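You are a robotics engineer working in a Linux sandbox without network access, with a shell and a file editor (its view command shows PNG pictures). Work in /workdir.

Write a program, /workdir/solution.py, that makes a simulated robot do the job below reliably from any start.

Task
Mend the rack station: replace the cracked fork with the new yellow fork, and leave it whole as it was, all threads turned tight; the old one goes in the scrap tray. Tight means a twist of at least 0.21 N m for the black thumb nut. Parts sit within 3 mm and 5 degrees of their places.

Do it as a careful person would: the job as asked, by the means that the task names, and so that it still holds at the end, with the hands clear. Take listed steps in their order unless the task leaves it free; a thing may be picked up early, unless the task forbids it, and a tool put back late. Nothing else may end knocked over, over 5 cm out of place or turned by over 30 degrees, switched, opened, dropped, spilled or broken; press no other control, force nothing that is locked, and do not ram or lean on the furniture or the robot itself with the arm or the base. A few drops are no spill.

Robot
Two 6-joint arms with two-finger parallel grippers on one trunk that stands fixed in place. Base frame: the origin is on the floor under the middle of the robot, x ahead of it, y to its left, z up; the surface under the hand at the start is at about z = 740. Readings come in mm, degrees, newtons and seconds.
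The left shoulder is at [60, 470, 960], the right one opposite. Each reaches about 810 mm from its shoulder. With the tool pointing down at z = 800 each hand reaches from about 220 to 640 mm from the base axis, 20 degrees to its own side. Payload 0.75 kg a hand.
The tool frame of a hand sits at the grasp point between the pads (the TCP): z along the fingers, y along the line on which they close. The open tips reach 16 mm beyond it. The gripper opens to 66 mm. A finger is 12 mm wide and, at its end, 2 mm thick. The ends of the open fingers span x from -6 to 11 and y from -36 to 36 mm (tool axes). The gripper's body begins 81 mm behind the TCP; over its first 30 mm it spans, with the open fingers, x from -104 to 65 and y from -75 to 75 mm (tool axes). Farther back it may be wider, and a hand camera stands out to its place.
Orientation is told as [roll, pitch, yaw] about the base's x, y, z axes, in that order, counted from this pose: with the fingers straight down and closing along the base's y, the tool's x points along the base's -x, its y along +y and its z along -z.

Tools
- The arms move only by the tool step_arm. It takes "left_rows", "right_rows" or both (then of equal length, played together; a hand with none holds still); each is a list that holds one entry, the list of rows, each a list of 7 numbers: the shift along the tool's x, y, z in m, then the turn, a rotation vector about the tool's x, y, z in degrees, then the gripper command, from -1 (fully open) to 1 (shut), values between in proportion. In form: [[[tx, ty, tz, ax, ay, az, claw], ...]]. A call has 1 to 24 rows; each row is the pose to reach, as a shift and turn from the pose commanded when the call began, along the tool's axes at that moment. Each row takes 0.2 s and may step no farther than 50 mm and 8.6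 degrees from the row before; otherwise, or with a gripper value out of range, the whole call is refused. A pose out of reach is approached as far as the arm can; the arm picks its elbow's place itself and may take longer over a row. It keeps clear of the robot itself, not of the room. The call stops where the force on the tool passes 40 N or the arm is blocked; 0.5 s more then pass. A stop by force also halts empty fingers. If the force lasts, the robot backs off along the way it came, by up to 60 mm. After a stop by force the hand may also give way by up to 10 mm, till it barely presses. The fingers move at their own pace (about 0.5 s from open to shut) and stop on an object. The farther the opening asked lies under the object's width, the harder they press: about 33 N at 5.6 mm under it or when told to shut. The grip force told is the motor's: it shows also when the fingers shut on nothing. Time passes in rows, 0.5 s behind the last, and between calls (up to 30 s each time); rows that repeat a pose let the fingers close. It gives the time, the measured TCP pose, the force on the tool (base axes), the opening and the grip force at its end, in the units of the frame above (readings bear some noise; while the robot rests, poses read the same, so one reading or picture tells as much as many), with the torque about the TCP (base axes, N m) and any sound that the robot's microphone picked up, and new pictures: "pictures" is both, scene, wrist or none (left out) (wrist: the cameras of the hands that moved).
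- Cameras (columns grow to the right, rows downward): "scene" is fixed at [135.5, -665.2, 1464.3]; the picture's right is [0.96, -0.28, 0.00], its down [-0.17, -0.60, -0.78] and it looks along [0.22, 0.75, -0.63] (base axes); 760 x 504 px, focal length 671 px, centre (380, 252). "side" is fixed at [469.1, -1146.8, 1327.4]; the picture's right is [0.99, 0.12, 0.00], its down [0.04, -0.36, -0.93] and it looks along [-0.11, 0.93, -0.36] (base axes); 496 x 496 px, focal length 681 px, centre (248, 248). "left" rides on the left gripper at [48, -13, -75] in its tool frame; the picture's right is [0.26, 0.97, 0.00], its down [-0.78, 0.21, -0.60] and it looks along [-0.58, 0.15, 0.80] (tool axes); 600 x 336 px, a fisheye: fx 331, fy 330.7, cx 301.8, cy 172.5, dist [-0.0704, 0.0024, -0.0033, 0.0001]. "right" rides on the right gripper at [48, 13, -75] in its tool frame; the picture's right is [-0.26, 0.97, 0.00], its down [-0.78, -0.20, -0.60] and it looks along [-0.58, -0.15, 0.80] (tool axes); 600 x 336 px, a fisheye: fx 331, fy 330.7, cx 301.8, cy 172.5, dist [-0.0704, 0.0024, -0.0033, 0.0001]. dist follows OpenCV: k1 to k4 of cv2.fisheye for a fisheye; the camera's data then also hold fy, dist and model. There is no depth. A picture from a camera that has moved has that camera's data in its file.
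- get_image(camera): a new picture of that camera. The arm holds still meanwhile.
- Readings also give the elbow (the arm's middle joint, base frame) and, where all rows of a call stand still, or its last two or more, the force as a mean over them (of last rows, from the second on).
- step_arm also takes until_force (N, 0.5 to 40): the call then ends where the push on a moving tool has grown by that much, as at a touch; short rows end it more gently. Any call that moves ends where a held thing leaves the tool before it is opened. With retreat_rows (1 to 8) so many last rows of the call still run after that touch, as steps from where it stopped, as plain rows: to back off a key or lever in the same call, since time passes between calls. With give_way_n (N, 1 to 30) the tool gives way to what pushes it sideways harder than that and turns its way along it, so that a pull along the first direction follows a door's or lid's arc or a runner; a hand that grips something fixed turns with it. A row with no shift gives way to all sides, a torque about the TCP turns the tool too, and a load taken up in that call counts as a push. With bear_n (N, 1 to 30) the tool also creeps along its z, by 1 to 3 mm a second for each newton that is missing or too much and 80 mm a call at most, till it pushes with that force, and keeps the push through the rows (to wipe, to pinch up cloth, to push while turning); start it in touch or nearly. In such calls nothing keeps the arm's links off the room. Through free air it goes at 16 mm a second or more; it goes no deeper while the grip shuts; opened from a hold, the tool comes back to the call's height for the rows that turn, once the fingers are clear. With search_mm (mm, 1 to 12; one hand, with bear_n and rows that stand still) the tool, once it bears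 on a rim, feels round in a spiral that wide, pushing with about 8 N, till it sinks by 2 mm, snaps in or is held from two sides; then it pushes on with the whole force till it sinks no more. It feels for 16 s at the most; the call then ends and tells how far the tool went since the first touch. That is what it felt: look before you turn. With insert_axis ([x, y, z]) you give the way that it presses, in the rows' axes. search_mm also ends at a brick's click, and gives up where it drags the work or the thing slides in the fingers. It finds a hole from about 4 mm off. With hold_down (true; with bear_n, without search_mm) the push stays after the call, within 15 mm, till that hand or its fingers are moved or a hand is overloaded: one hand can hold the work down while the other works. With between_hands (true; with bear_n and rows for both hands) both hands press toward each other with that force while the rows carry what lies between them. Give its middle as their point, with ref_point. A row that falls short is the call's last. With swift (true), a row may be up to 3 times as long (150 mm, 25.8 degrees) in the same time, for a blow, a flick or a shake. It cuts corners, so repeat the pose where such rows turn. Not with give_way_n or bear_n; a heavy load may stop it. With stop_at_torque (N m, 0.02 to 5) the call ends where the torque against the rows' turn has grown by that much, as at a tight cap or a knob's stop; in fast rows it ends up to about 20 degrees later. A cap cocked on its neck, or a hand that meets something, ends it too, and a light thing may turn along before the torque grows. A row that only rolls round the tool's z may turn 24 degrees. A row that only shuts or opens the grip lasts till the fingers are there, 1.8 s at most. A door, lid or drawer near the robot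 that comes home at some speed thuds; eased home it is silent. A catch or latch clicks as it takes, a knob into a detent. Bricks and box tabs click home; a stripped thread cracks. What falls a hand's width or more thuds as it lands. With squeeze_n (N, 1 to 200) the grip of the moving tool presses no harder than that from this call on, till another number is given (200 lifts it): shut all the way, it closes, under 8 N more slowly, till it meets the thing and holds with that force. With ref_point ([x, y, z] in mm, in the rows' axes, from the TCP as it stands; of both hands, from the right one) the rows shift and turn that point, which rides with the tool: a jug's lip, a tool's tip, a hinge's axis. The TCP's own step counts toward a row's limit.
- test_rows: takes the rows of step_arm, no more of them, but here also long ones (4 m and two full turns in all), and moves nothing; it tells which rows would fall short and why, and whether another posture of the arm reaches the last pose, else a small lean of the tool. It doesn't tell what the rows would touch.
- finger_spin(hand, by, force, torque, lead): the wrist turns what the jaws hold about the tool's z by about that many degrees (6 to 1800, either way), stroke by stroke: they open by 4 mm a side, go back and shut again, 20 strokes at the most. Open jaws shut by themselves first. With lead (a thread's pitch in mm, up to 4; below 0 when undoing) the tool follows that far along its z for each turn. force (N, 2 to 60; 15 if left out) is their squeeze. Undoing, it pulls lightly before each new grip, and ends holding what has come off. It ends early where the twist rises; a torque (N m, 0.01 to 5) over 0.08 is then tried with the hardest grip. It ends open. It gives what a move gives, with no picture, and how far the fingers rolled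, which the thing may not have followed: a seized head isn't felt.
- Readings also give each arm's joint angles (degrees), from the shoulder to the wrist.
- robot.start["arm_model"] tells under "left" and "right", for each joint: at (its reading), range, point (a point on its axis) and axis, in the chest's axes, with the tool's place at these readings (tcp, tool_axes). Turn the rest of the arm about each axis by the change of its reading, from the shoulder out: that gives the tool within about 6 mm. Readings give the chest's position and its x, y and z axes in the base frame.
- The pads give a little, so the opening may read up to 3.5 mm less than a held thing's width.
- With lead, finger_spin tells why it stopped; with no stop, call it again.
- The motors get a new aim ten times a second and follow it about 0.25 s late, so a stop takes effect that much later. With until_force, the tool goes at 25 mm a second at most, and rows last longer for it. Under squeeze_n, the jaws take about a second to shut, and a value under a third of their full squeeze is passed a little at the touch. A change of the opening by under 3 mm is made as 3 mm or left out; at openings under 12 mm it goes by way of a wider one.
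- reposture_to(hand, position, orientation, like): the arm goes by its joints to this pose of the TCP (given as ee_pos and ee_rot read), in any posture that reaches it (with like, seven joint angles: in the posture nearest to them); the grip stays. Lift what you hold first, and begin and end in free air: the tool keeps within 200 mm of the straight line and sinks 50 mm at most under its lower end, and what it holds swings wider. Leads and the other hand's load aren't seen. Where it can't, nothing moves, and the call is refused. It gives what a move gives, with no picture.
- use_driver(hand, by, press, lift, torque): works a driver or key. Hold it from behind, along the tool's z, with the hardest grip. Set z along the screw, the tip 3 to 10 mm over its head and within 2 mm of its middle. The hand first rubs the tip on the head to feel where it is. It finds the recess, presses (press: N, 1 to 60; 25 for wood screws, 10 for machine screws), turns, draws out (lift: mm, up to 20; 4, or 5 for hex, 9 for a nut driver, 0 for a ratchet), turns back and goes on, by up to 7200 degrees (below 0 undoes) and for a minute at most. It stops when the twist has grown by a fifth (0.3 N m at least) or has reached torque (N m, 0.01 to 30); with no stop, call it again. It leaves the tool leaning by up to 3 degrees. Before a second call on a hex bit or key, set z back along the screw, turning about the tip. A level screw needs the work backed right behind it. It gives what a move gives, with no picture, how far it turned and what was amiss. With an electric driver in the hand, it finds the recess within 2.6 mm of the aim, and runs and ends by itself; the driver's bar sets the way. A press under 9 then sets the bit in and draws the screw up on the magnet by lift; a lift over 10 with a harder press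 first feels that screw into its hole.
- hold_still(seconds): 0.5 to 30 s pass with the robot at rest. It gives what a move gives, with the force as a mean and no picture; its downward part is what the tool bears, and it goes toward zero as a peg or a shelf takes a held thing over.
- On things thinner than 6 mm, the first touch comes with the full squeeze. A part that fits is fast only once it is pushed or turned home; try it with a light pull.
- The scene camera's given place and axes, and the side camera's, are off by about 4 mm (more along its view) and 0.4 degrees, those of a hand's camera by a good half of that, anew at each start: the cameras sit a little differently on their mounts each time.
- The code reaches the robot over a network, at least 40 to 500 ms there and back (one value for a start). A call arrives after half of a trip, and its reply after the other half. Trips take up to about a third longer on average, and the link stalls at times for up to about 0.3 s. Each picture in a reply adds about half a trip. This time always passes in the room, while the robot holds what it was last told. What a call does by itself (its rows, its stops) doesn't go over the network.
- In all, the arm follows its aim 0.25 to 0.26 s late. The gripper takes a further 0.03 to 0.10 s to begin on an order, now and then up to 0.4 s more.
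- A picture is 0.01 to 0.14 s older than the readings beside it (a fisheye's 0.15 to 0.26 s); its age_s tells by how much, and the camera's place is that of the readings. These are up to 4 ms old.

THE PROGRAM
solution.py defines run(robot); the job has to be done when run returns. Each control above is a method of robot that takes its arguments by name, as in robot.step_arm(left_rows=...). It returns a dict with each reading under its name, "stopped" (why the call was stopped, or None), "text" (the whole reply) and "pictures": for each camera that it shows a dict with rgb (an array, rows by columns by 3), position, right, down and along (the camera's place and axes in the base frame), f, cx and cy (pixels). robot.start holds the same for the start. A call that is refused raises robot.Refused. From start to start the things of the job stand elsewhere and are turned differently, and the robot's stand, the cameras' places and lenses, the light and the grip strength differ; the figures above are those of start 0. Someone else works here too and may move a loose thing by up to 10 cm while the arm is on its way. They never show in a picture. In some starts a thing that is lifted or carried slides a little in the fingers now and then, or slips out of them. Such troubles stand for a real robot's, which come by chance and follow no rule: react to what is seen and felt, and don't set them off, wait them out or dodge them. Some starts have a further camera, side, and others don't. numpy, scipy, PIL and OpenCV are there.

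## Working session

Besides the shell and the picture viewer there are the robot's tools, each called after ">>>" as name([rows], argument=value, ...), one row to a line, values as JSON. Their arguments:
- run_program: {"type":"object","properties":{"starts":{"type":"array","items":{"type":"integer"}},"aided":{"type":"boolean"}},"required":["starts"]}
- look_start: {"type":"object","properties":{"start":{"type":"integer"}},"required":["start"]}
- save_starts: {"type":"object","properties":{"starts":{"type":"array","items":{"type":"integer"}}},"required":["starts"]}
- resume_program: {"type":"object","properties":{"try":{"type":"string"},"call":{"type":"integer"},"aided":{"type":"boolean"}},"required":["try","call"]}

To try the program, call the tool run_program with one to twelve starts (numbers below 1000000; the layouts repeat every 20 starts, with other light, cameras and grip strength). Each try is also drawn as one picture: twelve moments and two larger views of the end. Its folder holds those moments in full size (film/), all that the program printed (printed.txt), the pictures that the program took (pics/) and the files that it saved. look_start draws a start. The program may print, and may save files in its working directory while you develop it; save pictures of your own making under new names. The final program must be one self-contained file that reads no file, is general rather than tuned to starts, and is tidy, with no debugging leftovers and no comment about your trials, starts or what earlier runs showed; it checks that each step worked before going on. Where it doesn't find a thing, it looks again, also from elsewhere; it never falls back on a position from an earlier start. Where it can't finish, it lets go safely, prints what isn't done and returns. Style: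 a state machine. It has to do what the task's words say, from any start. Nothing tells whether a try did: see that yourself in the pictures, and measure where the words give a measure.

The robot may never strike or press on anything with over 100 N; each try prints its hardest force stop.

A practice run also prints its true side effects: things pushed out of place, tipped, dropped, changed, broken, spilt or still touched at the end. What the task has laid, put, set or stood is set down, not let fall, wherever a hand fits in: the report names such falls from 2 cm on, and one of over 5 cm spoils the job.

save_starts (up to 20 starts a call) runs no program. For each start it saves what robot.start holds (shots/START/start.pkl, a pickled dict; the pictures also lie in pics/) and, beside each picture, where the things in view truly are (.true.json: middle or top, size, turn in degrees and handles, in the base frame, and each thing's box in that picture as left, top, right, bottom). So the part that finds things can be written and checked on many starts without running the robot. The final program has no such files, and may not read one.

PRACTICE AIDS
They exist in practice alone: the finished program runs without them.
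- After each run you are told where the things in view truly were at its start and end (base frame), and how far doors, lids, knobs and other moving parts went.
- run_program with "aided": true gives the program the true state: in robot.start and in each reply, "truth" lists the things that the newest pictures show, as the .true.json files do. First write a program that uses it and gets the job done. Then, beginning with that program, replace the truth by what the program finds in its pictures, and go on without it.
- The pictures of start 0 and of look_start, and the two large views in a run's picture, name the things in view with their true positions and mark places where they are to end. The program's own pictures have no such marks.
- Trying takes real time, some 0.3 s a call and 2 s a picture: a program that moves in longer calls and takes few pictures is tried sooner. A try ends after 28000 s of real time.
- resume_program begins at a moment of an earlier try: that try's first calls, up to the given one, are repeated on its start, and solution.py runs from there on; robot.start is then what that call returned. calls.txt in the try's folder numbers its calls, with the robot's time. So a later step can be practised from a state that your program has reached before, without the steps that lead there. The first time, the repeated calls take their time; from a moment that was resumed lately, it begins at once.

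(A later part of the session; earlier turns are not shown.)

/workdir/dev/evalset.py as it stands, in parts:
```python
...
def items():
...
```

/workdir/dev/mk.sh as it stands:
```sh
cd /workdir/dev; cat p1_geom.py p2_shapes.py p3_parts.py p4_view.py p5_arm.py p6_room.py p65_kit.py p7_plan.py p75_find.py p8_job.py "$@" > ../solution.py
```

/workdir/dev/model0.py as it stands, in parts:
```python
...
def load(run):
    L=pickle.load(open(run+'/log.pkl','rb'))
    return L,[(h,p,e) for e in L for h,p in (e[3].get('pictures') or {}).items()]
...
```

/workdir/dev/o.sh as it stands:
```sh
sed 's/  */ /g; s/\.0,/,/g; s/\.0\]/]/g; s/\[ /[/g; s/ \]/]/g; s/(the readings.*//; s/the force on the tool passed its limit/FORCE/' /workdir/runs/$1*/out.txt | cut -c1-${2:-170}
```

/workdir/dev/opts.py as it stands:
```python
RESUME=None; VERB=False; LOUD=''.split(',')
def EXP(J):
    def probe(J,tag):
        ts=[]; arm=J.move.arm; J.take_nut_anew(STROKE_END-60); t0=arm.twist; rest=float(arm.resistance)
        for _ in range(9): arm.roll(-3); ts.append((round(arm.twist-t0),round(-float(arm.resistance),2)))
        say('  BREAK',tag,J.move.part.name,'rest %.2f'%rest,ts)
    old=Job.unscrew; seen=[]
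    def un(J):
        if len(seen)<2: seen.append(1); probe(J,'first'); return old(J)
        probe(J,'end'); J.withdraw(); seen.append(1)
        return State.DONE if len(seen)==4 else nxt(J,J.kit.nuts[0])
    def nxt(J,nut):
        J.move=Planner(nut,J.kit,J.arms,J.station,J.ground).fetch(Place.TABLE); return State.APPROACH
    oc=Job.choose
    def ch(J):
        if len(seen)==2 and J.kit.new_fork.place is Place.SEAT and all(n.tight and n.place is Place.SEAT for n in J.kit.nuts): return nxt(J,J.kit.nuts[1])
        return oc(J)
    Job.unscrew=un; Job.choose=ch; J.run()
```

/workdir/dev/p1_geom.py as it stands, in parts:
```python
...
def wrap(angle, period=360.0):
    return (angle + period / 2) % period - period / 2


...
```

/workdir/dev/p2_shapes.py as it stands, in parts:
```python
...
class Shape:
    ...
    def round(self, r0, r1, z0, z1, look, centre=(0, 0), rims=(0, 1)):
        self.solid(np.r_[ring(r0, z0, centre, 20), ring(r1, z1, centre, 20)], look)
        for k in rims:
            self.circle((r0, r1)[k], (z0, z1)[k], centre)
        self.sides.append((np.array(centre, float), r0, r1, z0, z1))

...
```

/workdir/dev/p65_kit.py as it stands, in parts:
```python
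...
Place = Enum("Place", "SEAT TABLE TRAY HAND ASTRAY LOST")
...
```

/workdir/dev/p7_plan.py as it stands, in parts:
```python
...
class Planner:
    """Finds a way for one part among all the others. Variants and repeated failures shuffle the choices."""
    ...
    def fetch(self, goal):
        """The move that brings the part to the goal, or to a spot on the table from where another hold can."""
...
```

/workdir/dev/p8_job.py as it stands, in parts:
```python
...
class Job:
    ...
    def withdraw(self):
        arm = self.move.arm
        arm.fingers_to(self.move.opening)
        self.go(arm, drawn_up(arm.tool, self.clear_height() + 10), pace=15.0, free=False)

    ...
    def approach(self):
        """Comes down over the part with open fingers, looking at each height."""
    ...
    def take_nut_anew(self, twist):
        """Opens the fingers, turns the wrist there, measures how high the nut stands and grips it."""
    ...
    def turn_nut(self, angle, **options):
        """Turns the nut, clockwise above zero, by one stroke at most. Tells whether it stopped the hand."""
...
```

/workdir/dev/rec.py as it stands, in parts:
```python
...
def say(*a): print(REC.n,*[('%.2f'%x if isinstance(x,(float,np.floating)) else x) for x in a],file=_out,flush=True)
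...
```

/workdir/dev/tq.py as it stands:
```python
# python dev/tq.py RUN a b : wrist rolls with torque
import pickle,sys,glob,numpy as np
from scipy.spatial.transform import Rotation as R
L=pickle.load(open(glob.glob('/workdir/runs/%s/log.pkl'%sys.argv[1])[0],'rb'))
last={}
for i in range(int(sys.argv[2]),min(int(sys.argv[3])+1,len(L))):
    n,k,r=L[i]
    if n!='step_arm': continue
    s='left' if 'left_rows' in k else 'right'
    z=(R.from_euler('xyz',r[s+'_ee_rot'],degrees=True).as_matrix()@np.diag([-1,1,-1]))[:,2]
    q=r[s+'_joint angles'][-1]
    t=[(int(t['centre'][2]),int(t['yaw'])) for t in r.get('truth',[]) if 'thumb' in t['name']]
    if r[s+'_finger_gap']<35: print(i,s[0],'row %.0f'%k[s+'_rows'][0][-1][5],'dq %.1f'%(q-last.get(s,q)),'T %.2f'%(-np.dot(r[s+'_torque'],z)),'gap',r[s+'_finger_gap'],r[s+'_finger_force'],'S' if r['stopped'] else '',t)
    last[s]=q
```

```bash
cd /workdir && python dev/tq.py 044_start60 77 90; echo;  python dev/tq.py 044_start60 164 174; echo; python dev/tq.py 044_start60 586 752 | grep -v "row 160 dq -1[56]"; echo; python dev/tq.py 044_start66 635 720 | grep -v "row 160 dq -1[56]"
```

```text
78 r row 0 dq 0.0 T -0.05 gap 28.3 33.0  [(845, -90), (845, -90)]
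79 r row -3 dq -2.5 T -0.33 gap 28.3 33.0  [(845, -90), (845, -90)]
80 r row -3 dq -2.8 T -0.41 gap 28.3 33.1  [(845, -90), (845, -90)]
81 r row -3 dq -2.8 T -0.44 gap 28.1 32.7  [(845, -90), (845, -87)]
82 r row -3 dq -3.2 T -0.40 gap 28.1 33.2  [(845, -90), (845, -84)]
83 r row -3 dq -3.0 T -0.35 gap 28.1 33.1  [(845, -90), (845, -81)]
84 r row -3 dq -2.8 T -0.31 gap 28.1 32.9  [(845, -90), (845, -78)]
85 r row -3 dq -3.3 T -0.26 gap 28.1 33.1  [(845, -90), (846, -75)]
86 r row -3 dq -3.3 T -0.20 gap 28.1 33.0  [(845, -90), (846, -72)]
87 r row -3 dq -2.7 T -0.16 gap 28.1 32.5  [(845, -90), (846, -69)]

164 l row 0 dq 0.0 T 0.01 gap 29.0 32.8  [(845, -90), (749, 1)]
165 l row -3 dq 2.2 T -0.32 gap 29.0 33.1  [(845, -90), (749, 1)]
166 l row -3 dq 3.2 T -0.20 gap 29.0 33.0  [(845, -90), (749, 1)]
167 l row -3 dq 3.3 T -0.08 gap 28.6 32.8  [(845, -90), (749, 1)]
168 l row -3 dq 2.5 T -0.23 gap 28.3 33.1  [(845, -90), (749, 1)]
169 l row -3 dq 2.8 T -0.35 gap 28.1 33.1  [(845, -90), (749, 1)]
170 l row -3 dq 2.8 T -0.34 gap 28.1 33.4  [(845, -87), (749, 1)]
171 l row -3 dq 3.4 T -0.35 gap 28.1 33.1  [(845, -84), (749, 1)]
172 l row -3 dq 2.8 T -0.31 gap 28.1 33.5  [(845, -81), (749, 1)]
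173 l row -3 dq 3.2 T -0.28 gap 28.1 33.2  [(845, -78), (749, 1)]

591 l row 0 dq 0.0 T 0.03 gap 29.0 32.8  [(849, 141), (845, -122)]
598 l row 0 dq 0.0 T -0.02 gap 28.6 33.0  [(848, -18), (845, -122)]
603 l row 0 dq 0.0 T 0.02 gap 28.3 33.2  [(847, -179), (845, -122)]
609 l row 0 dq 0.0 T -0.04 gap 29.0 33.5  [(846, -135), (845, -122)]
610 l row 160 dq -14.9 T -0.10 gap 29.0 32.6 S [(846, -150), (845, -122)]
611 l row 0 dq 0.3 T -0.04 gap 29.0 33.2  [(846, -150), (845, -122)]
612 l row 5 dq -4.0 T 0.21 gap 29.0 33.4  [(846, -154), (845, -122)]
613 l row 5 dq -5.1 T 0.18 gap 29.0 33.1  [(846, -159), (845, -122)]
614 l row 5 dq -4.7 T 0.20 gap 29.0 33.0  [(846, -163), (845, -122)]
615 l row 5 dq -5.3 T 0.19 gap 29.0 32.9  [(846, -169), (845, -122)]
616 l row 5 dq -4.8 T 0.22 gap 29.0 32.7  [(846, -173), (845, -122)]
617 l row 5 dq -5.2 T 0.19 gap 29.0 32.4  [(846, -178), (845, -122)]
618 l row 5 dq -5.1 T 0.21 gap 29.0 32.4  [(846, 176), (845, -122)]
619 l row 5 dq -5.0 T 0.22 gap 29.0 32.9  [(846, 171), (845, -122)]
620 l row 5 dq -4.8 T 0.22 gap 29.0 33.5  [(846, 167), (845, -122)]
621 l row 5 dq -5.1 T 0.26 gap 29.0 33.1  [(846, 162), (845, -122)]
622 l row 3 dq -3.1 T 0.26 gap 29.0 33.5  [(846, 159), (845, -122)]
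623 l row 3 dq -2.9 T 0.22 gap 29.0 32.9  [(846, 156), (845, -122)]
624 l row 5 dq -4.7 T 0.27 gap 29.0 33.3  [(846, 151), (845, -122)]
630 l row 0 dq 0.0 T -0.08 gap 28.1 32.7  [(846, 151), (845, -122)]
631 l row 5 dq -3.7 T 0.22 gap 28.1 33.0  [(846, 147), (845, -122)]
632 l row 5 dq -5.1 T 0.25 gap 28.1 32.9  [(846, 142), (845, -122)]
633 l row 3 dq -2.9 T 0.23 gap 28.1 32.8  [(846, 139), (845, -122)]
634 l row 5 dq -5.0 T 0.20 gap 28.1 33.2  [(846, 134), (845, -122)]
635 l row 5 dq -5.2 T 0.30 gap 28.1 33.5  [(846, 129), (845, -122)]
636 l row 3 dq -3.0 T 0.30 gap 28.1 33.3  [(846, 127), (845, -122)]
637 l row 3 dq -3.2 T 0.27 gap 28.1 32.8  [(846, 124), (845, -122)]
638 l row 3 dq -2.9 T 0.27 gap 28.1 33.3  [(846, 121), (845, -122)]
639 l row 3 dq -2.8 T 0.28 gap 28.1 32.8  [(846, 118), (845, -122)]
640 l row 3 dq -2.9 T 0.27 gap 28.1 33.1  [(846, 115), (845, -122)]
641 l row 3 dq -2.8 T 0.29 gap 28.1 32.6  [(846, 112), (845, -122)]
642 l row 3 dq -3.3 T 0.34 gap 28.1 33.2  [(846, 109), (845, -122)]
643 l row 3 dq -2.8 T 0.27 gap 28.1 33.0  [(846, 106), (845, -122)]
651 l row 0 dq 0.0 T -0.07 gap 28.8 32.8  [(846, 106), (845, -122)]
652 l row 5 dq -4.1 T 0.20 gap 28.3 31.6  [(846, 106), (845, -122)]
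653 l row 5 dq -4.7 T 0.37 gap 28.3 31.4  [(846, 105), (845, -122)]
654 l row 3 dq -3.2 T 0.31 gap 28.3 31.2  [(846, 102), (845, -122)]
655 l row 3 dq -2.8 T 0.31 gap 28.3 31.9  [(846, 100), (845, -122)]
656 l row 3 dq -3.1 T 0.29 gap 28.3 31.5  [(846, 97), (845, -122)]
657 l row 3 dq -2.8 T 0.32 gap 28.3 31.4  [(846, 95), (845, -122)]
658 l row 3 dq -3.1 T 0.31 gap 28.3 31.7  [(846, 92), (845, -122)]
659 l row 3 dq -3.1 T 0.31 gap 28.3 31.5  [(846, 89), (845, -122)]
660 l row 3 dq -3.2 T 0.32 gap 28.3 31.8  [(846, 87), (845, -122)]
661 l row 3 dq -2.7 T 0.33 gap 28.3 31.8  [(846, 84), (845, -122)]
662 l row 3 dq -3.0 T 0.33 gap 28.3 31.6  [(846, 81), (845, -122)]
663 l row 3 dq -2.9 T 0.31 gap 28.3 31.2  [(846, 79), (845, -122)]
664 l row 3 dq -3.1 T 0.28 gap 28.3 31.6  [(846, 76), (845, -122)]
669 l row 0 dq 0.0 T 0.02 gap 28.3 33.4  [(846, 76), (845, -122)]
670 l row 5 dq -3.8 T 0.23 gap 28.3 32.2  [(846, 75), (845, -122)]
671 l row 5 dq -4.9 T 0.28 gap 28.3 31.9  [(846, 73), (845, -122)]
672 l row 3 dq -3.2 T 0.26 gap 28.3 33.1  [(846, 71), (845, -122)]
673 l row 3 dq -2.9 T 0.26 gap 28.3 32.5  [(846, 68), (845, -122)]
674 l row 3 dq -2.9 T 0.30 gap 28.3 32.3  [(846, 65), (845, -122)]
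675 l row 3 dq -2.9 T 0.28 gap 28.3 32.8  [(846, 63), (845, -122)]
676 l row 3 dq -3.1 T 0.29 gap 28.3 33.3  [(846, 60), (845, -122)]
677 l row 3 dq -3.3 T 0.40 gap 28.3 33.2  [(846, 57), (845, -122)]
678 l row 3 dq -2.7 T 0.50 gap 28.3 33.0  [(846, 55), (845, -122)]
694 r row 0 dq 0.0 T 0.06 gap 29.0 32.8  [(846, 56), (845, -122)]
695 r row 160 dq 1.7 T -0.35 gap 29.2 32.5 S [(846, 56), (845, -122)]
696 r row -0 dq -0.1 T -0.10 gap 29.0 32.6  [(846, 56), (845, -122)]
697 r row 5 dq 3.5 T 0.24 gap 29.2 33.1  [(846, 56), (845, -122)]
698 r row 5 dq 5.1 T 0.22 gap 28.8 33.2  [(846, 56), (845, -122)]
699 r row 5 dq 5.0 T 0.18 gap 28.3 32.8  [(846, 56), (845, -122)]
700 r row 5 dq 4.6 T 0.48 gap 28.6 32.9  [(846, 56), (845, -122)]
701 r row 3 dq 2.9 T 0.51 gap 28.6 33.2  [(846, 56), (845, -122)]
715 l row 0 dq 0.0 T 0.14 gap 29.0 32.7  [(846, 56), (845, -122)]
716 l row -3 dq 2.0 T -0.20 gap 28.8 32.4  [(846, 56), (845, -122)]
717 l row -3 dq 3.0 T -0.15 gap 28.6 32.1  [(846, 56), (845, -122)]
718 l row -3 dq 3.0 T -0.20 gap 28.3 31.5  [(846, 56), (845, -122)]
719 l row -3 dq 2.9 T -0.21 gap 28.3 30.7  [(846, 57), (845, -122)]
720 l row -3 dq 2.8 T -0.37 gap 28.3 31.3  [(846, 59), (845, -122)]
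721 l row -3 dq 3.1 T -0.37 gap 28.3 31.2  [(846, 61), (845, -122)]
722 l row -3 dq 2.9 T -0.34 gap 28.3 31.1  [(846, 64), (845, -121)]
723 l row -3 dq 3.6 T -0.18 gap 28.3 30.9  [(846, 68), (845, -121)]
724 l row -3 dq 2.7 T -0.20 gap 28.3 30.8  [(846, 70), (845, -121)]
741 r row 0 dq 0.0 T 0.12 gap 28.3 32.6  [(846, 71), (845, -121)]
742 r row -3 dq -2.1 T -0.22 gap 28.3 33.1  [(846, 71), (845, -121)]
743 r row -3 dq -2.7 T -0.33 gap 28.3 33.3  [(846, 71), (845, -121)]
744 r row -3 dq -3.0 T -0.42 gap 28.6 32.5  [(846, 71), (845, -121)]
745 r row -3 dq -2.9 T -0.33 gap 28.6 32.9  [(846, 71), (845, -121)]
746 r row -3 dq -3.3 T -0.36 gap 28.8 33.0  [(846, 71), (845, -121)]
747 r row -3 dq -3.0 T -0.12 gap 28.8 33.1  [(846, 72), (845, -120)]
748 r row -3 dq -3.5 T -0.11 gap 28.1 33.1  [(846, 72), (845, -120)]
749 r row -3 dq -2.7 T -0.20 gap 27.9 32.9  [(846, 72), (845, -120)]
750 r row -3 dq -2.6 T -0.29 gap 27.7 33.0  [(846, 72), (845, -120)]

640 l row 0 dq -0.1 T 0.02 gap 28.2 33.4  [(847, -12), (846, -102)]
645 l row 0 dq 0.0 T -0.01 gap 29.1 32.2  [(846, -170), (846, -102)]
647 l row 160 dq -37.2 T -0.14 gap 28.2 33.6 S [(845, 7), (846, -102)]
648 l row 1 dq 0.2 T 0.10 gap 28.2 32.6  [(845, 8), (846, -102)]
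649 l row 5 dq -4.0 T 0.52 gap 28.5 32.5  [(845, 5), (846, -102)]
650 l row 3 dq -3.1 T 0.47 gap 28.5 33.1  [(845, 5), (846, -102)]
667 l row 0 dq 0.0 T 0.00 gap 28.5 33.2  [(845, 5), (846, -102)]
668 l row 160 dq -52.5 T -0.23 gap 28.2 32.8 S [(845, 5), (846, -156)]
669 l row 1 dq 0.1 T 0.06 gap 28.2 33.6  [(845, 5), (846, -156)]
670 l row 5 dq -4.0 T 0.29 gap 28.2 33.5  [(845, 5), (846, -160)]
671 l row 3 dq -2.9 T 0.30 gap 28.2 33.0  [(845, 5), (846, -163)]
672 l row 3 dq -2.9 T 0.44 gap 28.2 32.8  [(845, 5), (845, -166)]
673 l row 3 dq -2.8 T 0.52 gap 28.2 32.7  [(845, 5), (845, -168)]
687 l row 0 dq 0.0 T 0.06 gap 28.2 33.0  [(845, 5), (845, -168)]
688 l row -3 dq 2.0 T -0.30 gap 28.2 33.2  [(845, 5), (845, -168)]
689 l row -3 dq 2.7 T -0.45 gap 28.2 33.5  [(845, 5), (845, -168)]
690 l row -3 dq 3.1 T -0.41 gap 28.5 33.0  [(845, 5), (845, -168)]
691 l row -3 dq 2.6 T -0.55 gap 28.5 33.3  [(845, 5), (845, -168)]
692 l row -3 dq 3.3 T -0.43 gap 28.8 32.5  [(845, 6), (845, -168)]
693 l row -3 dq 3.1 T -0.38 gap 28.8 33.4  [(845, 6), (845, -168)]
694 l row -3 dq 3.3 T -0.17 gap 28.5 33.3  [(845, 6), (845, -168)]
695 l row -3 dq 3.1 T -0.19 gap 28.2 32.9  [(845, 6), (845, -168)]
696 l row -3 dq 2.7 T -0.24 gap 27.9 31.3  [(845, 6), (845, -168)]
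710 l row 0 dq 0.0 T 0.01 gap 29.1 33.4  [(845, 6), (845, -168)]
711 l row -3 dq 2.1 T -0.35 gap 29.1 33.0  [(845, 6), (845, -168)]
712 l row -3 dq 2.6 T -0.33 gap 29.1 32.6  [(845, 6), (845, -168)]
713 l row -3 dq 3.3 T -0.28 gap 28.8 33.0  [(845, 6), (845, -168)]
714 l row -3 dq 2.9 T -0.19 gap 28.8 33.1  [(845, 6), (845, -168)]
715 l row -3 dq 3.4 T -0.11 gap 28.5 32.5  [(845, 6), (845, -168)]
716 l row -3 dq 2.7 T -0.27 gap 28.5 33.1  [(845, 6), (845, -168)]
717 l row -3 dq 2.5 T -0.40 gap 28.2 32.8  [(845, 6), (845, -166)]
718 l row -3 dq 3.2 T -0.30 gap 28.2 33.2  [(845, 6), (846, -163)]
719 l row -3 dq 3.4 T -0.23 gap 28.2 32.9  [(845, 6), (846, -160)]
```

```bash
cd /workdir && ls runs/044_start66; cat runs/044_start66/*.txt | grep -v "^[0-9]" | head -60
```

```text
calls.txt
film
film.png
ground.png
log.pkl
out.txt
pics
printed.txt
snaps.pkl
solution.py
lower_on: the clamp bar has left the hand
```

```bash
cd /workdir && python - <<'E'
import pickle
for run,calls in (('044_start60',(0,87,442,533,586,612,643,678,701,750)),('044_start66',(0,635,650,673,719)),('044_start72',(0,728,751,772,818))):
    L=pickle.load(open('runs/%s/log.pkl'%run,'rb'))
    for c in calls:
        r=L[c][2]
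        print(run,c,[(t['name'][:6],t['centre'],t['yaw'],t['tilt']) for t in r.get('truth',[]) if 'thumb' in t['name'] or 'bar' in t['name']])
print(L[0][2]['truth'][0].keys(), [t for t in L[0][2]['truth'] if 'thumb' in t['name']][0])
E
sh dev/o.sh 044_start60 | sed -n 1,60p
```

```text
044_start60 0 [('clamp ', [455.0, -10.0, 830.0], -90.0, 0), ('black ', [455.0, 38.0, 845.0], -90.0, 0), ('black ', [455.0, -58.0, 845.0], -90.0, 0)]
044_start60 87 [('clamp ', [455.0, -10.0, 830.0], -90.0, 0), ('black ', [455.0, 38.0, 845.0], -90.0, 0), ('black ', [455.0, -58.0, 846.0], -69.0, 0)]
044_start60 442 [('clamp ', [455.0, -10.0, 830.0], -90.0, 0), ('black ', [455.0, 38.0, 853.0], -24.0, 0), ('black ', [304.0, -177.0, 749.0], 1.0, 0)]
044_start60 533 [('clamp ', [455.0, -10.0, 830.0], -90.0, 0), ('black ', [455.0, 38.0, 849.0], 140.0, 0), ('black ', [455.0, -58.0, 853.0], -45.0, 0)]
044_start60 586 [('clamp ', [455.0, -10.0, 831.0], -90.0, 2), ('black ', [455.0, 38.0, 849.0], 140.0, 0), ('black ', [455.0, -58.0, 845.0], -122.0, 0)]
044_start60 612 [('clamp ', [456.0, -11.0, 830.0], -90.0, 1), ('black ', [455.0, 38.0, 846.0], -154.0, 0), ('black ', [455.0, -58.0, 845.0], -122.0, 0)]
044_start60 643 [('clamp ', [456.0, -10.0, 830.0], -90.0, 0), ('black ', [455.0, 38.0, 846.0], 106.0, 0), ('black ', [455.0, -58.0, 845.0], -122.0, 0)]
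044_start60 678 [('clamp ', [456.0, -10.0, 830.0], -90.0, 0), ('black ', [455.0, 38.0, 846.0], 55.0, 0), ('black ', [455.0, -58.0, 845.0], -122.0, 0)]
044_start60 701 [('clamp ', [456.0, -10.0, 830.0], -90.0, 0), ('black ', [455.0, 38.0, 846.0], 56.0, 0), ('black ', [455.0, -58.0, 845.0], -122.0, 0)]
044_start60 750 [('clamp ', [455.0, -10.0, 830.0], -90.0, 0), ('black ', [455.0, 38.0, 846.0], 72.0, 0), ('black ', [455.0, -58.0, 845.0], -120.0, 0)]
044_start66 0 [('clamp ', [455.0, 90.0, 830.0], -90.0, 0), ('black ', [455.0, 138.0, 845.0], -90.0, 0), ('black ', [455.0, 42.0, 845.0], -90.0, 0)]
044_start66 635 [('clamp ', [455.0, 90.0, 830.0], -90.0, 0), ('black ', [455.0, 138.0, 847.0], -12.0, 0), ('black ', [455.0, 42.0, 846.0], -102.0, 0)]
044_start66 650 [('clamp ', [455.0, 90.0, 830.0], -90.0, 0), ('black ', [455.0, 138.0, 845.0], 5.0, 0), ('black ', [455.0, 42.0, 846.0], -102.0, 0)]
044_start66 673 [('clamp ', [455.0, 90.0, 830.0], -90.0, 0), ('black ', [455.0, 138.0, 845.0], 5.0, 0), ('black ', [455.0, 42.0, 845.0], -168.0, 0)]
044_start66 719 [('clamp ', [455.0, 90.0, 830.0], -90.0, 0), ('black ', [455.0, 138.0, 845.0], 6.0, 0), ('black ', [455.0, 42.0, 846.0], -160.0, 0)]
044_start72 0 [('clamp ', [405.0, 90.0, 830.0], -90.0, 0), ('black ', [405.0, 138.0, 845.0], -90.0, 0), ('black ', [405.0, 42.0, 845.0], -90.0, 0)]
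044_start72 728 [('clamp ', [405.0, 90.0, 830.0], -90.0, 0), ('black ', [405.0, 138.0, 848.0], -7.0, 0), ('black ', [405.0, 42.0, 846.0], 107.0, 0)]
044_start72 751 [('clamp ', [405.0, 90.0, 830.0], -90.0, 0), ('black ', [405.0, 138.0, 845.0], -40.0, 0), ('black ', [405.0, 42.0, 846.0], 107.0, 0)]
044_start72 772 [('clamp ', [405.0, 90.0, 830.0], -90.0, 0), ('black ', [405.0, 138.0, 845.0], -40.0, 0), ('black ', [405.0, 42.0, 846.0], 74.0, 0)]
044_start72 818 [('clamp ', [405.0, 90.0, 830.0], -90.0, 0), ('black ', [405.0, 138.0, 845.0], -39.0, 0), ('black ', [405.0, 42.0, 846.0], 99.0, 0)]
dict_keys(['name', 'centre', 'size', 'yaw', 'tilt', 'foot_top_z']) {'name': 'black thumb nut', 'centre': [405.0, 138.0, 845.0], 'size': [30.0, 30.0, 19.0], 'yaw': -90.0, 'tilt': 0, 'foot_top_z': [836.0, 855.0]}
8 == the tool holder left grip [3] ~20 526 SEAT -> TABLE [30.4 269.9] t=14
63 == the right nut right grip [] ~0 579 SEAT -> TABLE [-150.3 -164.8] t=114
87 BREAK first the right nut rest -0.05 [(-3, 0.33), (-5, 0.41), (-8, 0.44), (-11, 0.4), (-14, 0.35), (-17, 0.31), (-20, 0.26), (-24, 0.2), (-26, 0.16)]
150 == the left nut left grip [] ~0 599 SEAT -> TABLE [0.2 150.] t=279
173 BREAK first the left nut rest 0.01 [(-2, 0.32), (-5, 0.2), (-9, 0.08), (-11, 0.23), (-14, 0.35), (-17, 0.34), (-20, 0.35), (-23, 0.31), (-26, 0.28)]
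234 == the clamp bar left grip [2] ~14 592 SEAT -> TABLE [-89.7 195.1] t=437
269 == the cracked fork right grip [0] ~20 556 SEAT -> TRAY [10.2 -200.2] t=496
299 == the yellow fork left grip [8] ~10 636 TABLE -> TABLE [-156.6 36.] t=552
322 == the yellow fork right grip [0] ~20 556 TABLE -> SEAT [0. 0.] t=590
338 LOWER_ON
364 placed [1.1 0.5 0. -0. -0. 0.1] true-belief [-1 0 0] yaw -0 tilt 0/0
364 == the clamp bar left grip [2] ~14 592 TABLE -> SEAT [0. 0.] t=668
378 LOWER_ON
397 placed [1.1 -0.1 0. -0. -0. -0.2] true-belief [-1 0 0] yaw 0 tilt 0/0
397 == the left nut left grip [3] ~24 514 TABLE -> SEAT [-0. 48.] t=728
416 LOWER_ON
435 placed [0.3 0.9 8. -0. 0. -0.] true-belief [0 -1 0] yaw 0 tilt 0/0
435 == the left nut left grip [] ~0 599 SEAT -> SEAT [-0. 48.] t=791
442 RUN_DOWN
468 == the right nut right grip [2] ~24 494 TABLE -> SEAT [-0. -48.] t=857
472 nut 0.93 53 [0.5 -2.5 0.] 
474 nut 0.00 84 None 
474 SETBACK Setback('the right nut is not where it was')
474 RECOVER
476 SEARCH
482 hint 1 None 3s
482 hint 2 (array([-181, -240, 10]), 0) 4s
490 ident 3 0.83 [-180 -240 9] tip 0 true-belief [-1 1 0] yaw 0 tilt 0/0 11s
490 FOUND the right nut TABLE
490 truth []
490 == the right nut right grip [2] ~24 494 TABLE -> SEAT [-0. -48.] t=915
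502 LOWER_ON
525 placed [-0.1 -0.4 8. 0. 0. 0.] true-belief [0 0 0] yaw 0 tilt 0/0
525 == the right nut right grip [] ~0 579 SEAT -> SEAT [-0. -48.] t=985
533 RUN_DOWN
576 == the left nut left grip [] ~0 599 SEAT -> SEAT [-0. 48.] t=1095
586 TIGHTEN
680 == the right nut right grip [] ~0 579 SEAT -> SEAT [-0. -48.] t=1258
689 TIGHTEN
703 == the left nut left grip [] ~0 599 SEAT -> TABLE [-44.8 135.1] t=1294
724 BREAK end the left nut rest 0.14 [(-2, 0.2), (-5, 0.15), (-8, 0.2), (-11, 0.21), (-14, 0.37), (-17, 0.37), (-20, 0.34), (-23, 0.18), (-26, 0.2)]
726 == the right nut right grip [] ~0 579 SEAT -> TABLE [-150.3 -164.8] t=1326
750 BREAK end the right nut rest 0.12 [(-2, 0.22), (-5, 0.33), (-8, 0.42), (-11, 0.33), (-14, 0.36), (-17, 0.12), (-21, 0.11), (-23, 0.2), (-26, 0.29)]
752 END t=1365 setbacks 1 ['the tool holder']
```

```bash
cd /workdir && ls runs | grep -E "^02[3-9]|^03[01]"; python - <<'E'
import pickle,glob
for d in sorted(glob.glob('runs/02[4-6]*')):
    try: L=pickle.load(open(d+'/log.pkl','rb'))
    except Exception as e: print(d,e); continue
    prev=None
    print(d,len(L))
    for i,e in enumerate(L):
        if e is None: continue
        r=e[2]
        t=[(t['name'][:3],int(t['centre'][2]),t['tilt']) for t in r.get('truth',[]) if 'thumb' in t['name'] or 'bar' in t['name']]
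        if t and t!=prev and any(x[0]=='cla' and x[1]<840 and x[1]>825 for x in t) and any(x[0]=='bla' and 830<x[1]<850 for x in t): print(' ',i,t)
        prev=t or prev
E
```

```text
023_start1
024_start1
025_start1
026_start1
027_start1
028_start1
029_start1
030_start1
031_start1
runs/024_start1 564
  258 [('cla', 830, 0), ('bla', 845, 0), ('bla', 845, 0)]
  352 [('cla', 830, 0), ('bla', 849, 0), ('bla', 749, 0)]
  358 [('cla', 830, 0), ('bla', 847, 0), ('bla', 749, 0)]
  364 [('cla', 830, 0), ('bla', 846, 0), ('bla', 749, 0)]
  370 [('cla', 831, 1), ('bla', 845, 0), ('bla', 749, 0)]
  376 [('cla', 833, 7), ('bla', 844, 0), ('bla', 749, 0)]
  393 [('cla', 834, 7), ('bla', 844, 0), ('bla', 749, 0)]
  406 [('cla', 834, 7), ('bla', 844, 0), ('bla', 750, 0)]
  408 [('cla', 834, 7), ('bla', 844, 0), ('bla', 767, 0)]
  409 [('cla', 834, 7), ('bla', 844, 0), ('bla', 781, 1)]
  410 [('cla', 834, 7), ('bla', 844, 0), ('bla', 885, 1)]
  411 [('cla', 834, 7), ('bla', 844, 0), ('bla', 888, 0)]
  413 [('cla', 834, 7), ('bla', 844, 0), ('bla', 869, 0)]
  415 [('cla', 834, 7), ('bla', 844, 0), ('bla', 863, 1)]
  416 [('cla', 834, 7), ('bla', 844, 0), ('bla', 856, 2)]
  418 [('cla', 834, 7), ('bla', 844, 0), ('bla', 856, 3)]
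  419 [('cla', 834, 7), ('bla', 844, 0), ('bla', 856, 6)]
  420 [('cla', 834, 7), ('bla', 844, 0), ('bla', 855, 7)]
  438 [('cla', 834, 7), ('bla', 844, 0), ('bla', 856, 4)]
  441 [('cla', 834, 7), ('bla', 844, 0), ('bla', 855, 7)]
  444 [('cla', 834, 7), ('bla', 844, 0), ('bla', 856, 2)]
  447 [('cla', 834, 7), ('bla', 844, 0), ('bla', 855, 7)]
  450 [('cla', 834, 7), ('bla', 844, 0), ('bla', 856, 5)]
  452 [('cla', 834, 7), ('bla', 844, 0), ('bla', 856, 2)]
  453 [('cla', 834, 7), ('bla', 844, 0), ('bla', 855, 7)]
  456 [('cla', 834, 7), ('bla', 844, 0), ('bla', 856, 5)]
  459 [('cla', 834, 7), ('bla', 844, 0), ('bla', 855, 7)]
  463 [('cla', 834, 7), ('bla', 844, 0), ('bla', 856, 5)]
  465 [('cla', 833, 7), ('bla', 844, 0), ('bla', 856, 5)]
  466 [('cla', 834, 7), ('bla', 844, 0), ('bla', 855, 7)]
  469 [('cla', 834, 7), ('bla', 844, 0), ('bla', 855, 6)]
  471 [('cla', 834, 7), ('bla', 844, 0), ('bla', 857, 2)]
  475 [('cla', 834, 7), ('bla', 844, 0), ('bla', 858, 2)]
  477 [('cla', 834, 7), ('bla', 844, 0), ('bla', 857, 2)]
  483 [('cla', 834, 7), ('bla', 844, 0), ('bla', 856, 2)]
  484 [('cla', 834, 7), ('bla', 844, 0), ('bla', 856, 1)]
  485 [('cla', 834, 7), ('bla', 844, 0), ('bla', 856, 0)]
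  487 [('cla', 834, 7), ('bla', 844, 0), ('bla', 856, 1)]
  488 [('cla', 834, 7), ('bla', 844, 0), ('bla', 856, 4)]
  489 [('cla', 834, 7), ('bla', 844, 0), ('bla', 856, 7)]
  490 [('cla', 834, 7), ('bla', 844, 0), ('bla', 855, 7)]
  511 [('cla', 833, 7), ('bla', 844, 0), ('bla', 855, 7)]
  530 [('cla', 833, 7), ('bla', 844, 0), ('bla', 855, 5)]
  531 [('cla', 833, 7), ('bla', 844, 0), ('bla', 855, 6)]
  532 [('cla', 833, 7), ('bla', 844, 0), ('bla', 855, 8)]
  533 [('cla', 833, 7), ('bla', 844, 0), ('bla', 855, 7)]
runs/025_start1 328
  314 [('cla', 830, 0), ('bla', 845, 0), ('bla', 845, 0)]
runs/026_start1 329
  314 [('cla', 830, 0), ('bla', 845, 0), ('bla', 845, 0)]
```

```bash
cd /workdir && python dev/tq.py 044_start60 560 576; python - <<'E'
import pickle,glob
for d in sorted(glob.glob('/workdir/runs/03[345]*')+glob.glob('/workdir/runs/04[02]*')):
    try: L=pickle.load(open(d+'/log.pkl','rb'))
    except Exception as e: print(d,e); continue
    last=None
    for e in L[::-1]:
        if e is None: continue
        t=[(int(t['centre'][2])) for t in e[2].get('truth',[]) if 'thumb' in t['name']]
        if len(t)==2: last=t; break
    print(d[-12:],last,end='; ')
E
```

```text
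562 r row 0 dq 0.0 T 0.00 gap 29.0 33.0  [(849, 140), (849, 117)]
563 r row -40 dq 318.7 T 0.04 gap 29.0 32.9  [(849, 140), (847, 158)]
567 r row 0 dq 0.0 T -0.01 gap 28.8 33.0  [(849, 140), (847, 158)]
568 r row -40 dq 319.6 T 0.09 gap 28.8 33.4  [(849, 140), (846, -160)]
573 r row 0 dq 0.0 T -0.00 gap 28.6 33.1  [(849, 140), (846, -160)]
574 r row -40 dq 319.2 T 0.12 gap 28.3 32.0  [(849, 140), (845, -122)]
s/033_start0 [846, 845]; s/033_start2 [845, 846]; s/033_start3 [853, 749]; s/033_start4 [749, 749]; s/033_start6 [845, 846]; s/033_start7 [845, 846]; /034_start10 [845, 846]; /034_start11 [845, 846]; s/034_start3 [749, 749]; s/034_start4 [845, 845]; s/034_start8 [845, 846]; s/034_start9 [845, 846]; /035_start12 [845, 845]; /035_start13 [845, 845]; /035_start15 [845, 846]; /035_start16 [845, 846]; /035_start17 [845, 845]; /035_start18 [845, 749]; /035_start19 [845, 846]; /035_start21 [845, 845]; /035_start22 [845, 846]; /035_start23 [845, 845]; /035_start25 [845, 846]; /035_start34 [845, 845]; /040_start13 [845, 845]; /040_start15 [845, 846]; /040_start17 [845, 846]; /040_start21 [845, 846]; /040_start34 [749, 749]; s/040_start9 [845, 846]; /042_start34 [749, 755]; /042_start40 [845, 846]; /042_start44 [845, 753]; /042_start46 [845, 846]; /042_start47 [845, 846]; /042_start48 [845, 846]; 
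```

```bash
cd /workdir && python dev/tq.py 024_start1 345 400; echo; python dev/tq.py 031_start1 0 2000 | tail -70
```

```text
345 l row -42 dq 0.0 T 0.06 gap 28.9 32.8  [(850, 92), (749, -33)]
350 l row 0 dq 0.0 T -0.05 gap 28.5 32.7  [(850, 92), (749, -33)]
351 l row -0 dq 0.0 T -0.02 gap 28.5 33.2  [(850, 92), (749, -33)]
352 l row -41 dq -318.4 T 0.04 gap 28.5 32.9  [(849, 134), (749, -33)]
356 l row 0 dq 0.1 T 0.00 gap 28.9 32.8  [(849, 135), (749, -33)]
357 l row -0 dq 0.0 T 0.00 gap 28.9 33.0  [(849, 135), (749, -33)]
358 l row -41 dq -317.8 T 0.02 gap 28.9 32.8  [(847, 177), (749, -33)]
362 l row 0 dq 0.1 T 0.01 gap 28.9 32.5  [(847, 177), (749, -33)]
363 l row -0 dq 0.0 T -0.00 gap 28.9 33.1  [(847, 177), (749, -33)]
364 l row -41 dq -318.3 T 0.08 gap 28.9 33.1  [(846, -140), (749, -33)]
368 l row 0 dq 0.0 T 0.01 gap 28.9 33.4  [(846, -140), (749, -33)]
369 l row -0 dq 0.1 T -0.03 gap 28.9 33.3  [(846, -140), (749, -33)]
370 l row -42 dq -317.4 T 0.08 gap 28.5 33.3  [(845, -98), (749, -33)]
374 l row 0 dq 0.0 T -0.06 gap 28.9 33.2  [(845, -98), (749, -33)]
375 l row 0 dq 0.0 T -0.06 gap 28.9 32.9  [(845, -98), (749, -33)]
376 l row -41 dq -300.5 T -0.13 gap 28.9 32.9 S [(844, -36), (749, -33)]
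377 l row 4 dq -2.6 T 0.27 gap 28.9 32.7  [(844, -39), (749, -33)]
378 l row 4 dq -4.3 T 0.17 gap 28.9 33.1  [(844, -42), (749, -33)]
379 l row 4 dq -3.9 T 0.18 gap 28.9 33.0  [(844, -43), (749, -33)]
380 l row 4 dq -4.3 T 0.14 gap 28.5 33.4  [(844, -44), (749, -33)]
381 l row 4 dq -3.5 T 0.19 gap 28.1 32.5  [(844, -46), (749, -33)]
382 l row 4 dq -4.1 T 0.18 gap 28.1 32.7  [(844, -50), (749, -33)]
385 l row 0 dq 0.6 T 0.00 gap 28.5 32.6  [(844, -50), (749, -33)]
386 l row 4 dq -3.2 T 0.20 gap 28.5 32.8  [(844, -54), (749, -33)]
387 l row 4 dq -3.9 T 0.19 gap 28.5 33.2  [(844, -58), (749, -33)]
388 l row 4 dq -3.8 T 0.18 gap 28.5 32.7  [(844, -61), (749, -33)]
389 l row 4 dq -4.2 T 0.12 gap 28.5 33.0  [(844, -65), (749, -33)]
390 l row 4 dq -3.9 T 0.27 gap 28.5 32.7  [(844, -69), (749, -33)]
391 l row 4 dq -3.8 T 0.29 gap 28.5 33.4  [(844, -73), (749, -33)]
392 l row 4 dq -4.2 T 0.32 gap 28.5 32.6  [(844, -77), (749, -33)]
393 l row 4 dq -3.6 T 0.33 gap 28.5 32.8  [(844, -81), (749, -33)]
394 l row 4 dq -4.0 T 0.35 gap 28.5 33.1  [(844, -85), (749, -33)]
Traceback (most recent call last):
  File "/workdir/dev/tq.py", line 7, in <module>
    n,k,r=L[i]
    ^^^^^
TypeError: cannot unpack non-iterable NoneType object
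```

```bash
cd /workdir
sh dev/o.sh 044_start66 | sed -n 1,8p; python - <<'E'
import pickle
s=pickle.load(open('/workdir/runs/044_start66/snaps.pkl','rb'))['snaps']
print({k:v[0] for k,v in s.items()})
E
cat dev/r.sh
```

```text
11 == the tool holder left grip [0] ~0 499 SEAT -> TABLE [-188.9 253.9] t=22
33 held 0.66 225 [-6.7 0.9 -0.9 -0.7 -6.4 -0.5] true-belief [-1 0 -1] yaw -0 tilt 7/7
64 == the right nut left grip [] ~0 578 SEAT -> TABLE [-84.3 97.7] t=115
84 BREAK first the right nut rest 0.05 [(-2, 0.24), (-5, 0.31), (-8, 0.41), (-11, 0.41), (-14, 0.42), (-17, 0.36), (-20, 0.32), (-23, 0.29), (-26, 0.25)]
155 == the left nut left grip [] ~0 514 SEAT -> TABLE [-104.7 156.1] t=272
182 BREAK first the left nut rest 0.04 [(-2, 0.36), (-5, 0.34), (-8, 0.35), (-11, 0.29), (-14, 0.29), (-17, 0.22), (-20, 0.18), (-24, 0.11), (-26, 0.12)]
242 == the clamp bar left grip [0] ~0 541 SEAT -> TABLE [-142.6 77.3] t=422
276 == the cracked fork left grip [0] ~20 479 SEAT -> TABLE [-82.7 -85.6] t=477
{0: 'SURVEY', 11: 'APPROACH', 22: 'GRASP', 32: 'SET_DOWN', 64: 'APPROACH', 84: 'UNSCREW', 126: 'SET_DOWN', 155: 'APPROACH', 182: 'UNSCREW', 226: 'SET_DOWN', 242: 'APPROACH', 255: 'GRASP', 258: 'SET_DOWN', 276: 'APPROACH', 288: 'GRASP', 291: 'SET_DOWN', 308: 'APPROACH', 323: 'GRASP', 326: 'SET_DOWN', 340: 'APPROACH', 346: 'APPROACH', 355: 'GRASP', 358: 'LOWER_ON', 383: 'APPROACH', 396: 'GRASP', 399: 'LOWER_ON', 400: 'RECOVER', 402: 'SEARCH', 419: 'APPROACH', 426: 'GRASP', 429: 'LOWER_ON', 447: 'APPROACH', 460: 'GRASP', 463: 'LOWER_ON', 483: 'APPROACH', 491: 'RUN_DOWN', 528: 'APPROACH', 543: 'GRASP', 546: 'LOWER_ON', 568: 'APPROACH', 575: 'RUN_DOWN', 627: 'APPROACH', 635: 'TIGHTEN', 652: 'APPROACH', 660: 'TIGHTEN', 675: 'APPROACH', 698: 'APPROACH'}
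# sh dev/r.sh [RUN CALL] [LOUD states]
if [ -n "$2" ]; then R="('$1',$2)"; else R=None; fi
echo "RESUME=$R; VERB=False; LOUD='$3'.split(',')" > /workdir/dev/opts.py; sh /workdir/dev/mk.sh rec.py
```

```bash
cd /workdir && sh dev/r.sh 044_start66 64 "" && cat > dev/xt.py <<'E'
def _nut(J):
    p=J.move.part; y=(J.S0@p.seat)[1,3]
    t=min([t for t in REC.last['truth'] if 'thumb' in t['name']],key=lambda t:abs(t['centre'][1]-y)+abs(t['centre'][2]-846))
    b=[t for t in REC.last['truth'] if 'bar' in t['name']]
    return t['yaw'],int(t['centre'][2])-840,b[0]['tilt'] if b else -1
def sweep(J,tag,total,step,top=.5,pos={}):
    arm=J.move.arm; key=J.move.part.name; J.take_nut_anew(-np.sign(step)*100); y0=_nut(J)[0]; p0=pos.get(key,0); p=p0; out=[]
    for _ in range(int(abs(total/step)*1.6)+4):
        if arm.gap<27.5: J.take_nut_anew(wrap(arm.twist-70*np.sign(step),180)); out.append('|')
        J.turn_nut(step); y,z,tl=_nut(J); p-=wrap(y-y0); y0=y; T=float(arm.resistance)
        out.append('%d:%d%s%s'%(p,round(100*abs(T)),'' if z==5 else '^' if z>5 else 'v','t%d'%tl if tl else ''))
        if abs(p-p0)>=abs(total) or step>0 and T>top: break
    pos[key]=p; say(tag,key,' '.join(out))
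def goto(J,nut):
    J.withdraw(); J.move=Planner(nut,J.kit,J.arms,J.station,J.ground).fetch(Place.TABLE); J.approach()
E
cat dev/xt.py >> dev/opts.py; cat >> dev/opts.py <<'E'
def EXP(J):
    R,L=J.kit.nuts
    J.approach()
    sweep(J,'loosen',45,-4)
    sweep(J,'again',55,4,.55)
    sweep(J,'loosen',200,-12)
    goto(J,L)
    sweep(J,'loosen',45,-4)
    sweep(J,'again',200,6,.5)
    sweep(J,'loosen',45,-4)
E
```

```text
(no output)
```

>>> resume_program(try="044_start66", call=64, aided=true)

```text
start 66: the program ran to its end; ended at 265 s after 141 calls; force stops 0; side effects: fork nut is still touched; picture: runs/045_start66/film.png
truly, at the start (base frame, mm): yellow fork middle [417.0, 292.0, 747.0], turned -12.0 degrees; clamp bar middle [455.0, 90.0, 830.0], turned -90.0 degrees; empty tool holder middle [395.0, 90.0, 831.0], turned -90.0 degrees; black thumb nut middle [455.0, 138.0, 845.0], turned -90.0 degrees; black thumb nut middle [455.0, 42.0, 845.0], turned -90.0 degrees; cracked fork middle [425.0, 90.0, 817.0], turned -90.0 degrees; fork scrap top [440.0, -110.0, 744.0], turned -90.0 degrees; scrap tray middle [440.0, -110.0, 752.0], turned -90.0 degrees; flange disc middle [355.0, -280.0, 744.0], turned -90.0 degrees; long sanding strip middle [460.0, -280.0, 763.0], turned 0.0 degrees; long sanding strip middle [460.0, -318.0, 763.0], turned 0.0 degrees; rack station leaflet middle [637.0, 90.0, 873.0], turned -90.0 degrees; long sanding strip middle [460.0, -356.0, 763.0], turned 0.0 degrees; flange disc middle [355.0, -370.0, 744.0], turned -90.0 degrees; long strip rack middle [460.0, -375.0, 747.0], turned -90.0 degrees; long sanding strip middle [460.0, -394.0, 763.0], turned 0.0 degrees
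truly, at the end (base frame, mm): yellow fork middle [417.0, 292.0, 747.0], turned -12.0 degrees; clamp bar middle [455.0, 90.0, 830.0], turned -90.0 degrees; empty tool holder middle [266.0, 343.0, 802.0], turned -91.0 degrees; black thumb nut middle [455.0, 138.0, 846.0], turned -43.0 degrees; black thumb nut middle [455.0, 42.0, 846.0], turned 116.0 degrees; cracked fork middle [425.0, 90.0, 817.0], turned -90.0 degrees; fork scrap top [440.0, -110.0, 744.0], turned -90.0 degrees; rack station leaflet middle [637.0, 90.0, 873.0], turned -90.0 degrees; scrap tray middle [440.0, -110.0, 752.0], turned -90.0 degrees; flange disc middle [355.0, -370.0, 744.0], turned -90.0 degrees; flange disc middle [355.0, -280.0, 744.0], turned -90.0 degrees; slotted hub middle [345.0, -460.0, 758.0], turned -90.0 degrees; long sanding strip middle [460.0, -318.0, 763.0], turned 0.0 degrees; long sanding strip middle [460.0, -356.0, 763.0], turned 0.0 degrees; long sanding strip middle [460.0, -280.0, 763.0], turned 0.0 degrees; long sanding strip middle [460.0, -394.0, 763.0], turned 0.0 degrees
```

```bash
cd /workdir && sh dev/o.sh 045_start66 900
```

```text
64 == the right nut left grip [] ~0 578 SEAT -> TABLE [-84.3 97.7] t=115
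89 loosen the right nut 0:20 0:42 -4:41 -8:39 -12:31 -16:24^ -20:21^ -24:12^ -28:10^ -32:7^ -36:6^ -40:9^ -44:12^ -48:6^
126 again the right nut -45:7^ -41:7^ -37:6^ -33:8^ -29:4^ -24:14^ -21:17^ -17:24^ -13:30 -9:34 -5:42 -1:43 0:55 0:45 0:30 0:22 0:31 0:50 0:49 0:29 | 0:27 0:39 0:43 0:36 0:23 0:22
149 loosen the right nut -2:44 -13:34 -26:10^ -38:5^ -50:10^ -62:9^ -74:10^ -86:9^ -98:5^ -110:6^ -122:5^ -134:7^ -146:8^ -158:7^ -170:5^ -182:6^ -194:7^ -206:6^
151 == the left nut left grip [] ~0 514 SEAT -> TABLE [-70.7 114.] t=208
175 loosen the left nut -3:38 -7:33 -11:31 -15:25 -19:23 -23:16^ -27:13^ -32:7^ -35:2^ -39:10^ -44:10^ -47:5^
189 again the left nut -42:4^ -36:9^ -30:7^ -24:10^ -19:16 -13:27 -9:32 -4:37 1:39 1:52
205 loosen the left nut -1:35 -5:36 -9:33 -13:23 -17:21 -21:18^ -26:7^ -30:9^ -34:4^ -38:8^ -42:8^ -46:7^
205 END t=265 setbacks 0 ['the cracked fork', 'the yellow fork', 'the tool holder']
```

```bash
cd /workdir && sh dev/r.sh 044_start66 627 "" && sed -i 's/def sweep(J,tag,total,step,top=.5,pos={}):/pos={}\ndef sweep(J,tag,total,step,top=.5):/' dev/xt.py && cat >> dev/xt.py <<'E'
def zero(J):
    """turn down to the 845.5 threshold, call that -18, back off to -50"""
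    J.take_nut_anew(-150); n=0
    while _nut(J)[1]>6: J.turn_nut(60)
    while _nut(J)[1]>5 and n<60: J.turn_nut(8); n+=1
    say('zero',J.move.part.name,n,float(J.move.arm.resistance),_nut(J)); pos[J.move.part.name]=-14
    sweep(J,'back',36,-6)
E
cat dev/xt.py >> dev/opts.py; cat >> dev/opts.py <<'E'
def EXP(J):
    R,L=J.kit.nuts
    J.approach(); zero(J)
    goto(J,R); zero(J)
    sweep(J,'R down',130,4,.46)
    sweep(J,'R up',pos[R.name]+50,-4)
    sweep(J,'R down',40,4,.46)
    goto(J,L)
    sweep(J,'L down',130,4,.46)
    sweep(J,'L up',pos[L.name]+50,-4)
    goto(J,R)
    sweep(J,'R down',130,4,.46)
    sweep(J,'R up',pos[R.name]+50,-4)
E
```

```text
(no output)
```

>>> resume_program(try="044_start66", call=627, aided=true)

```text
start 66: the program ran to its end; ended at 1127 s after 4 calls; force stops 0; side effects: none; picture: runs/046_start66/film.png
truly, at the start (base frame, mm): yellow fork middle [417.0, 292.0, 747.0], turned -12.0 degrees; clamp bar middle [455.0, 90.0, 830.0], turned -90.0 degrees; empty tool holder middle [395.0, 90.0, 831.0], turned -90.0 degrees; black thumb nut middle [455.0, 138.0, 845.0], turned -90.0 degrees; black thumb nut middle [455.0, 42.0, 845.0], turned -90.0 degrees; cracked fork middle [425.0, 90.0, 817.0], turned -90.0 degrees; fork scrap top [440.0, -110.0, 744.0], turned -90.0 degrees; scrap tray middle [440.0, -110.0, 752.0], turned -90.0 degrees; flange disc middle [355.0, -280.0, 744.0], turned -90.0 degrees; long sanding strip middle [460.0, -280.0, 763.0], turned 0.0 degrees; long sanding strip middle [460.0, -318.0, 763.0], turned 0.0 degrees; rack station leaflet middle [637.0, 90.0, 873.0], turned -90.0 degrees; long sanding strip middle [460.0, -356.0, 763.0], turned 0.0 degrees; flange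 disc middle [355.0, -370.0, 744.0], turned -90.0 degrees; long strip rack middle [460.0, -375.0, 747.0], turned -90.0 degrees; long sanding strip middle [460.0, -394.0, 763.0], turned 0.0 degrees
truly, at the end (base frame, mm): yellow fork middle [425.0, 90.0, 817.0], turned -90.0 degrees; clamp bar middle [323.0, 165.0, 746.0], turned -76.0 degrees; empty tool holder middle [266.0, 343.0, 802.0], turned -91.0 degrees; black thumb nut middle [352.0, 244.0, 749.0], turned -9.0 degrees; black thumb nut middle [371.0, 178.0, 749.0], turned 36.0 degrees; cracked fork middle [432.0, -111.0, 751.0], turned -90.0 degrees; fork scrap top [440.0, -110.0, 744.0], turned -90.0 degrees; rack station leaflet middle [637.0, 90.0, 873.0], turned -90.0 degrees; scrap tray middle [440.0, -110.0, 752.0], turned -90.0 degrees; flange disc middle [355.0, -370.0, 744.0], turned -90.0 degrees; flange disc middle [355.0, -280.0, 744.0], turned -90.0 degrees; slotted hub middle [345.0, -460.0, 758.0], turned -90.0 degrees; long sanding strip middle [460.0, -318.0, 763.0], turned 0.0 degrees; long sanding strip middle [460.0, -356.0, 763.0], turned 0.0 degrees; long sanding strip middle [460.0, -280.0, 763.0], turned 0.0 degrees; long sanding strip middle [460.0, -394.0, 763.0], turned 0.0 degrees
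Traceback (most recent call last):
  File "solution.py", line 2367, in run
    REC=_Rec(robot,old['start'],RESUME[1]); JOB=Job(REC); _restore(JOB,blob); FIX(JOB); EXP(JOB) if EXP else JOB.run(State[name])
                                                                                        ~~~^^^^^
  File "<string>", line 27, in EXP
  File "solution.py", line 2270, in <lambda>
    old=getattr(cls,name); setattr(cls,name,lambda *a,**k:f(old,*a,**k))
                                                          ~^^^^^^^^^^^^
  File "solution.py", line 2346, in _
    try: r=old(J)
           ~~~^^^
  File "solution.py", line 1963, in approach
    self.lose(part, "is not on its seat")
    ~~~~~~~~~^^^^^^^^^^^^^^^^^^^^^^^^^^^^
  File "solution.py", line 1710, in lose
    raise Setback(f"{part.name} {what}")
<run_path>.Setback: the left nut is not on its seat
```

```bash
cd /workdir && sh dev/o.sh 046_start66 900
```

```text
627 == the left nut left grip [] ~0 514 SEAT -> SEAT [-0. 48.] t=1116
631 shows the left nut ['0.22/84'] MISSING
631 SETBACK Setback('the left nut is not on its seat')
631 Traceback (most recent call last):
 File "solution.py", line 2367, in run
 REC=_Rec(robot,old['start'],RESUME[1]); JOB=Job(REC); _restore(JOB,blob); FIX(JOB); EXP(JOB) if EXP else JOB.run(State[name])
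 ~~~^^^^^
 File "<string>", line 27, in EXP
 File "solution.py", line 2270, in <lambda>
 old=getattr(cls,name); setattr(cls,name,lambda *a,**k:f(old,*a,**k))
 ~^^^^^^^^^^^^
 File "solution.py", line 2346, in _
 try: r=old(J)
 ~~~^^^
 File "solution.py", line 1963, in approach
 self.lose(part, "is not on its seat")
 ~~~~~~~~~^^^^^^^^^^^^^^^^^^^^^^^^^^^^
 File "solution.py", line 1710, in lose
 raise Setback(f"{part.name} {what}")
<run_path>.Setback: the left nut is not on its seat
```

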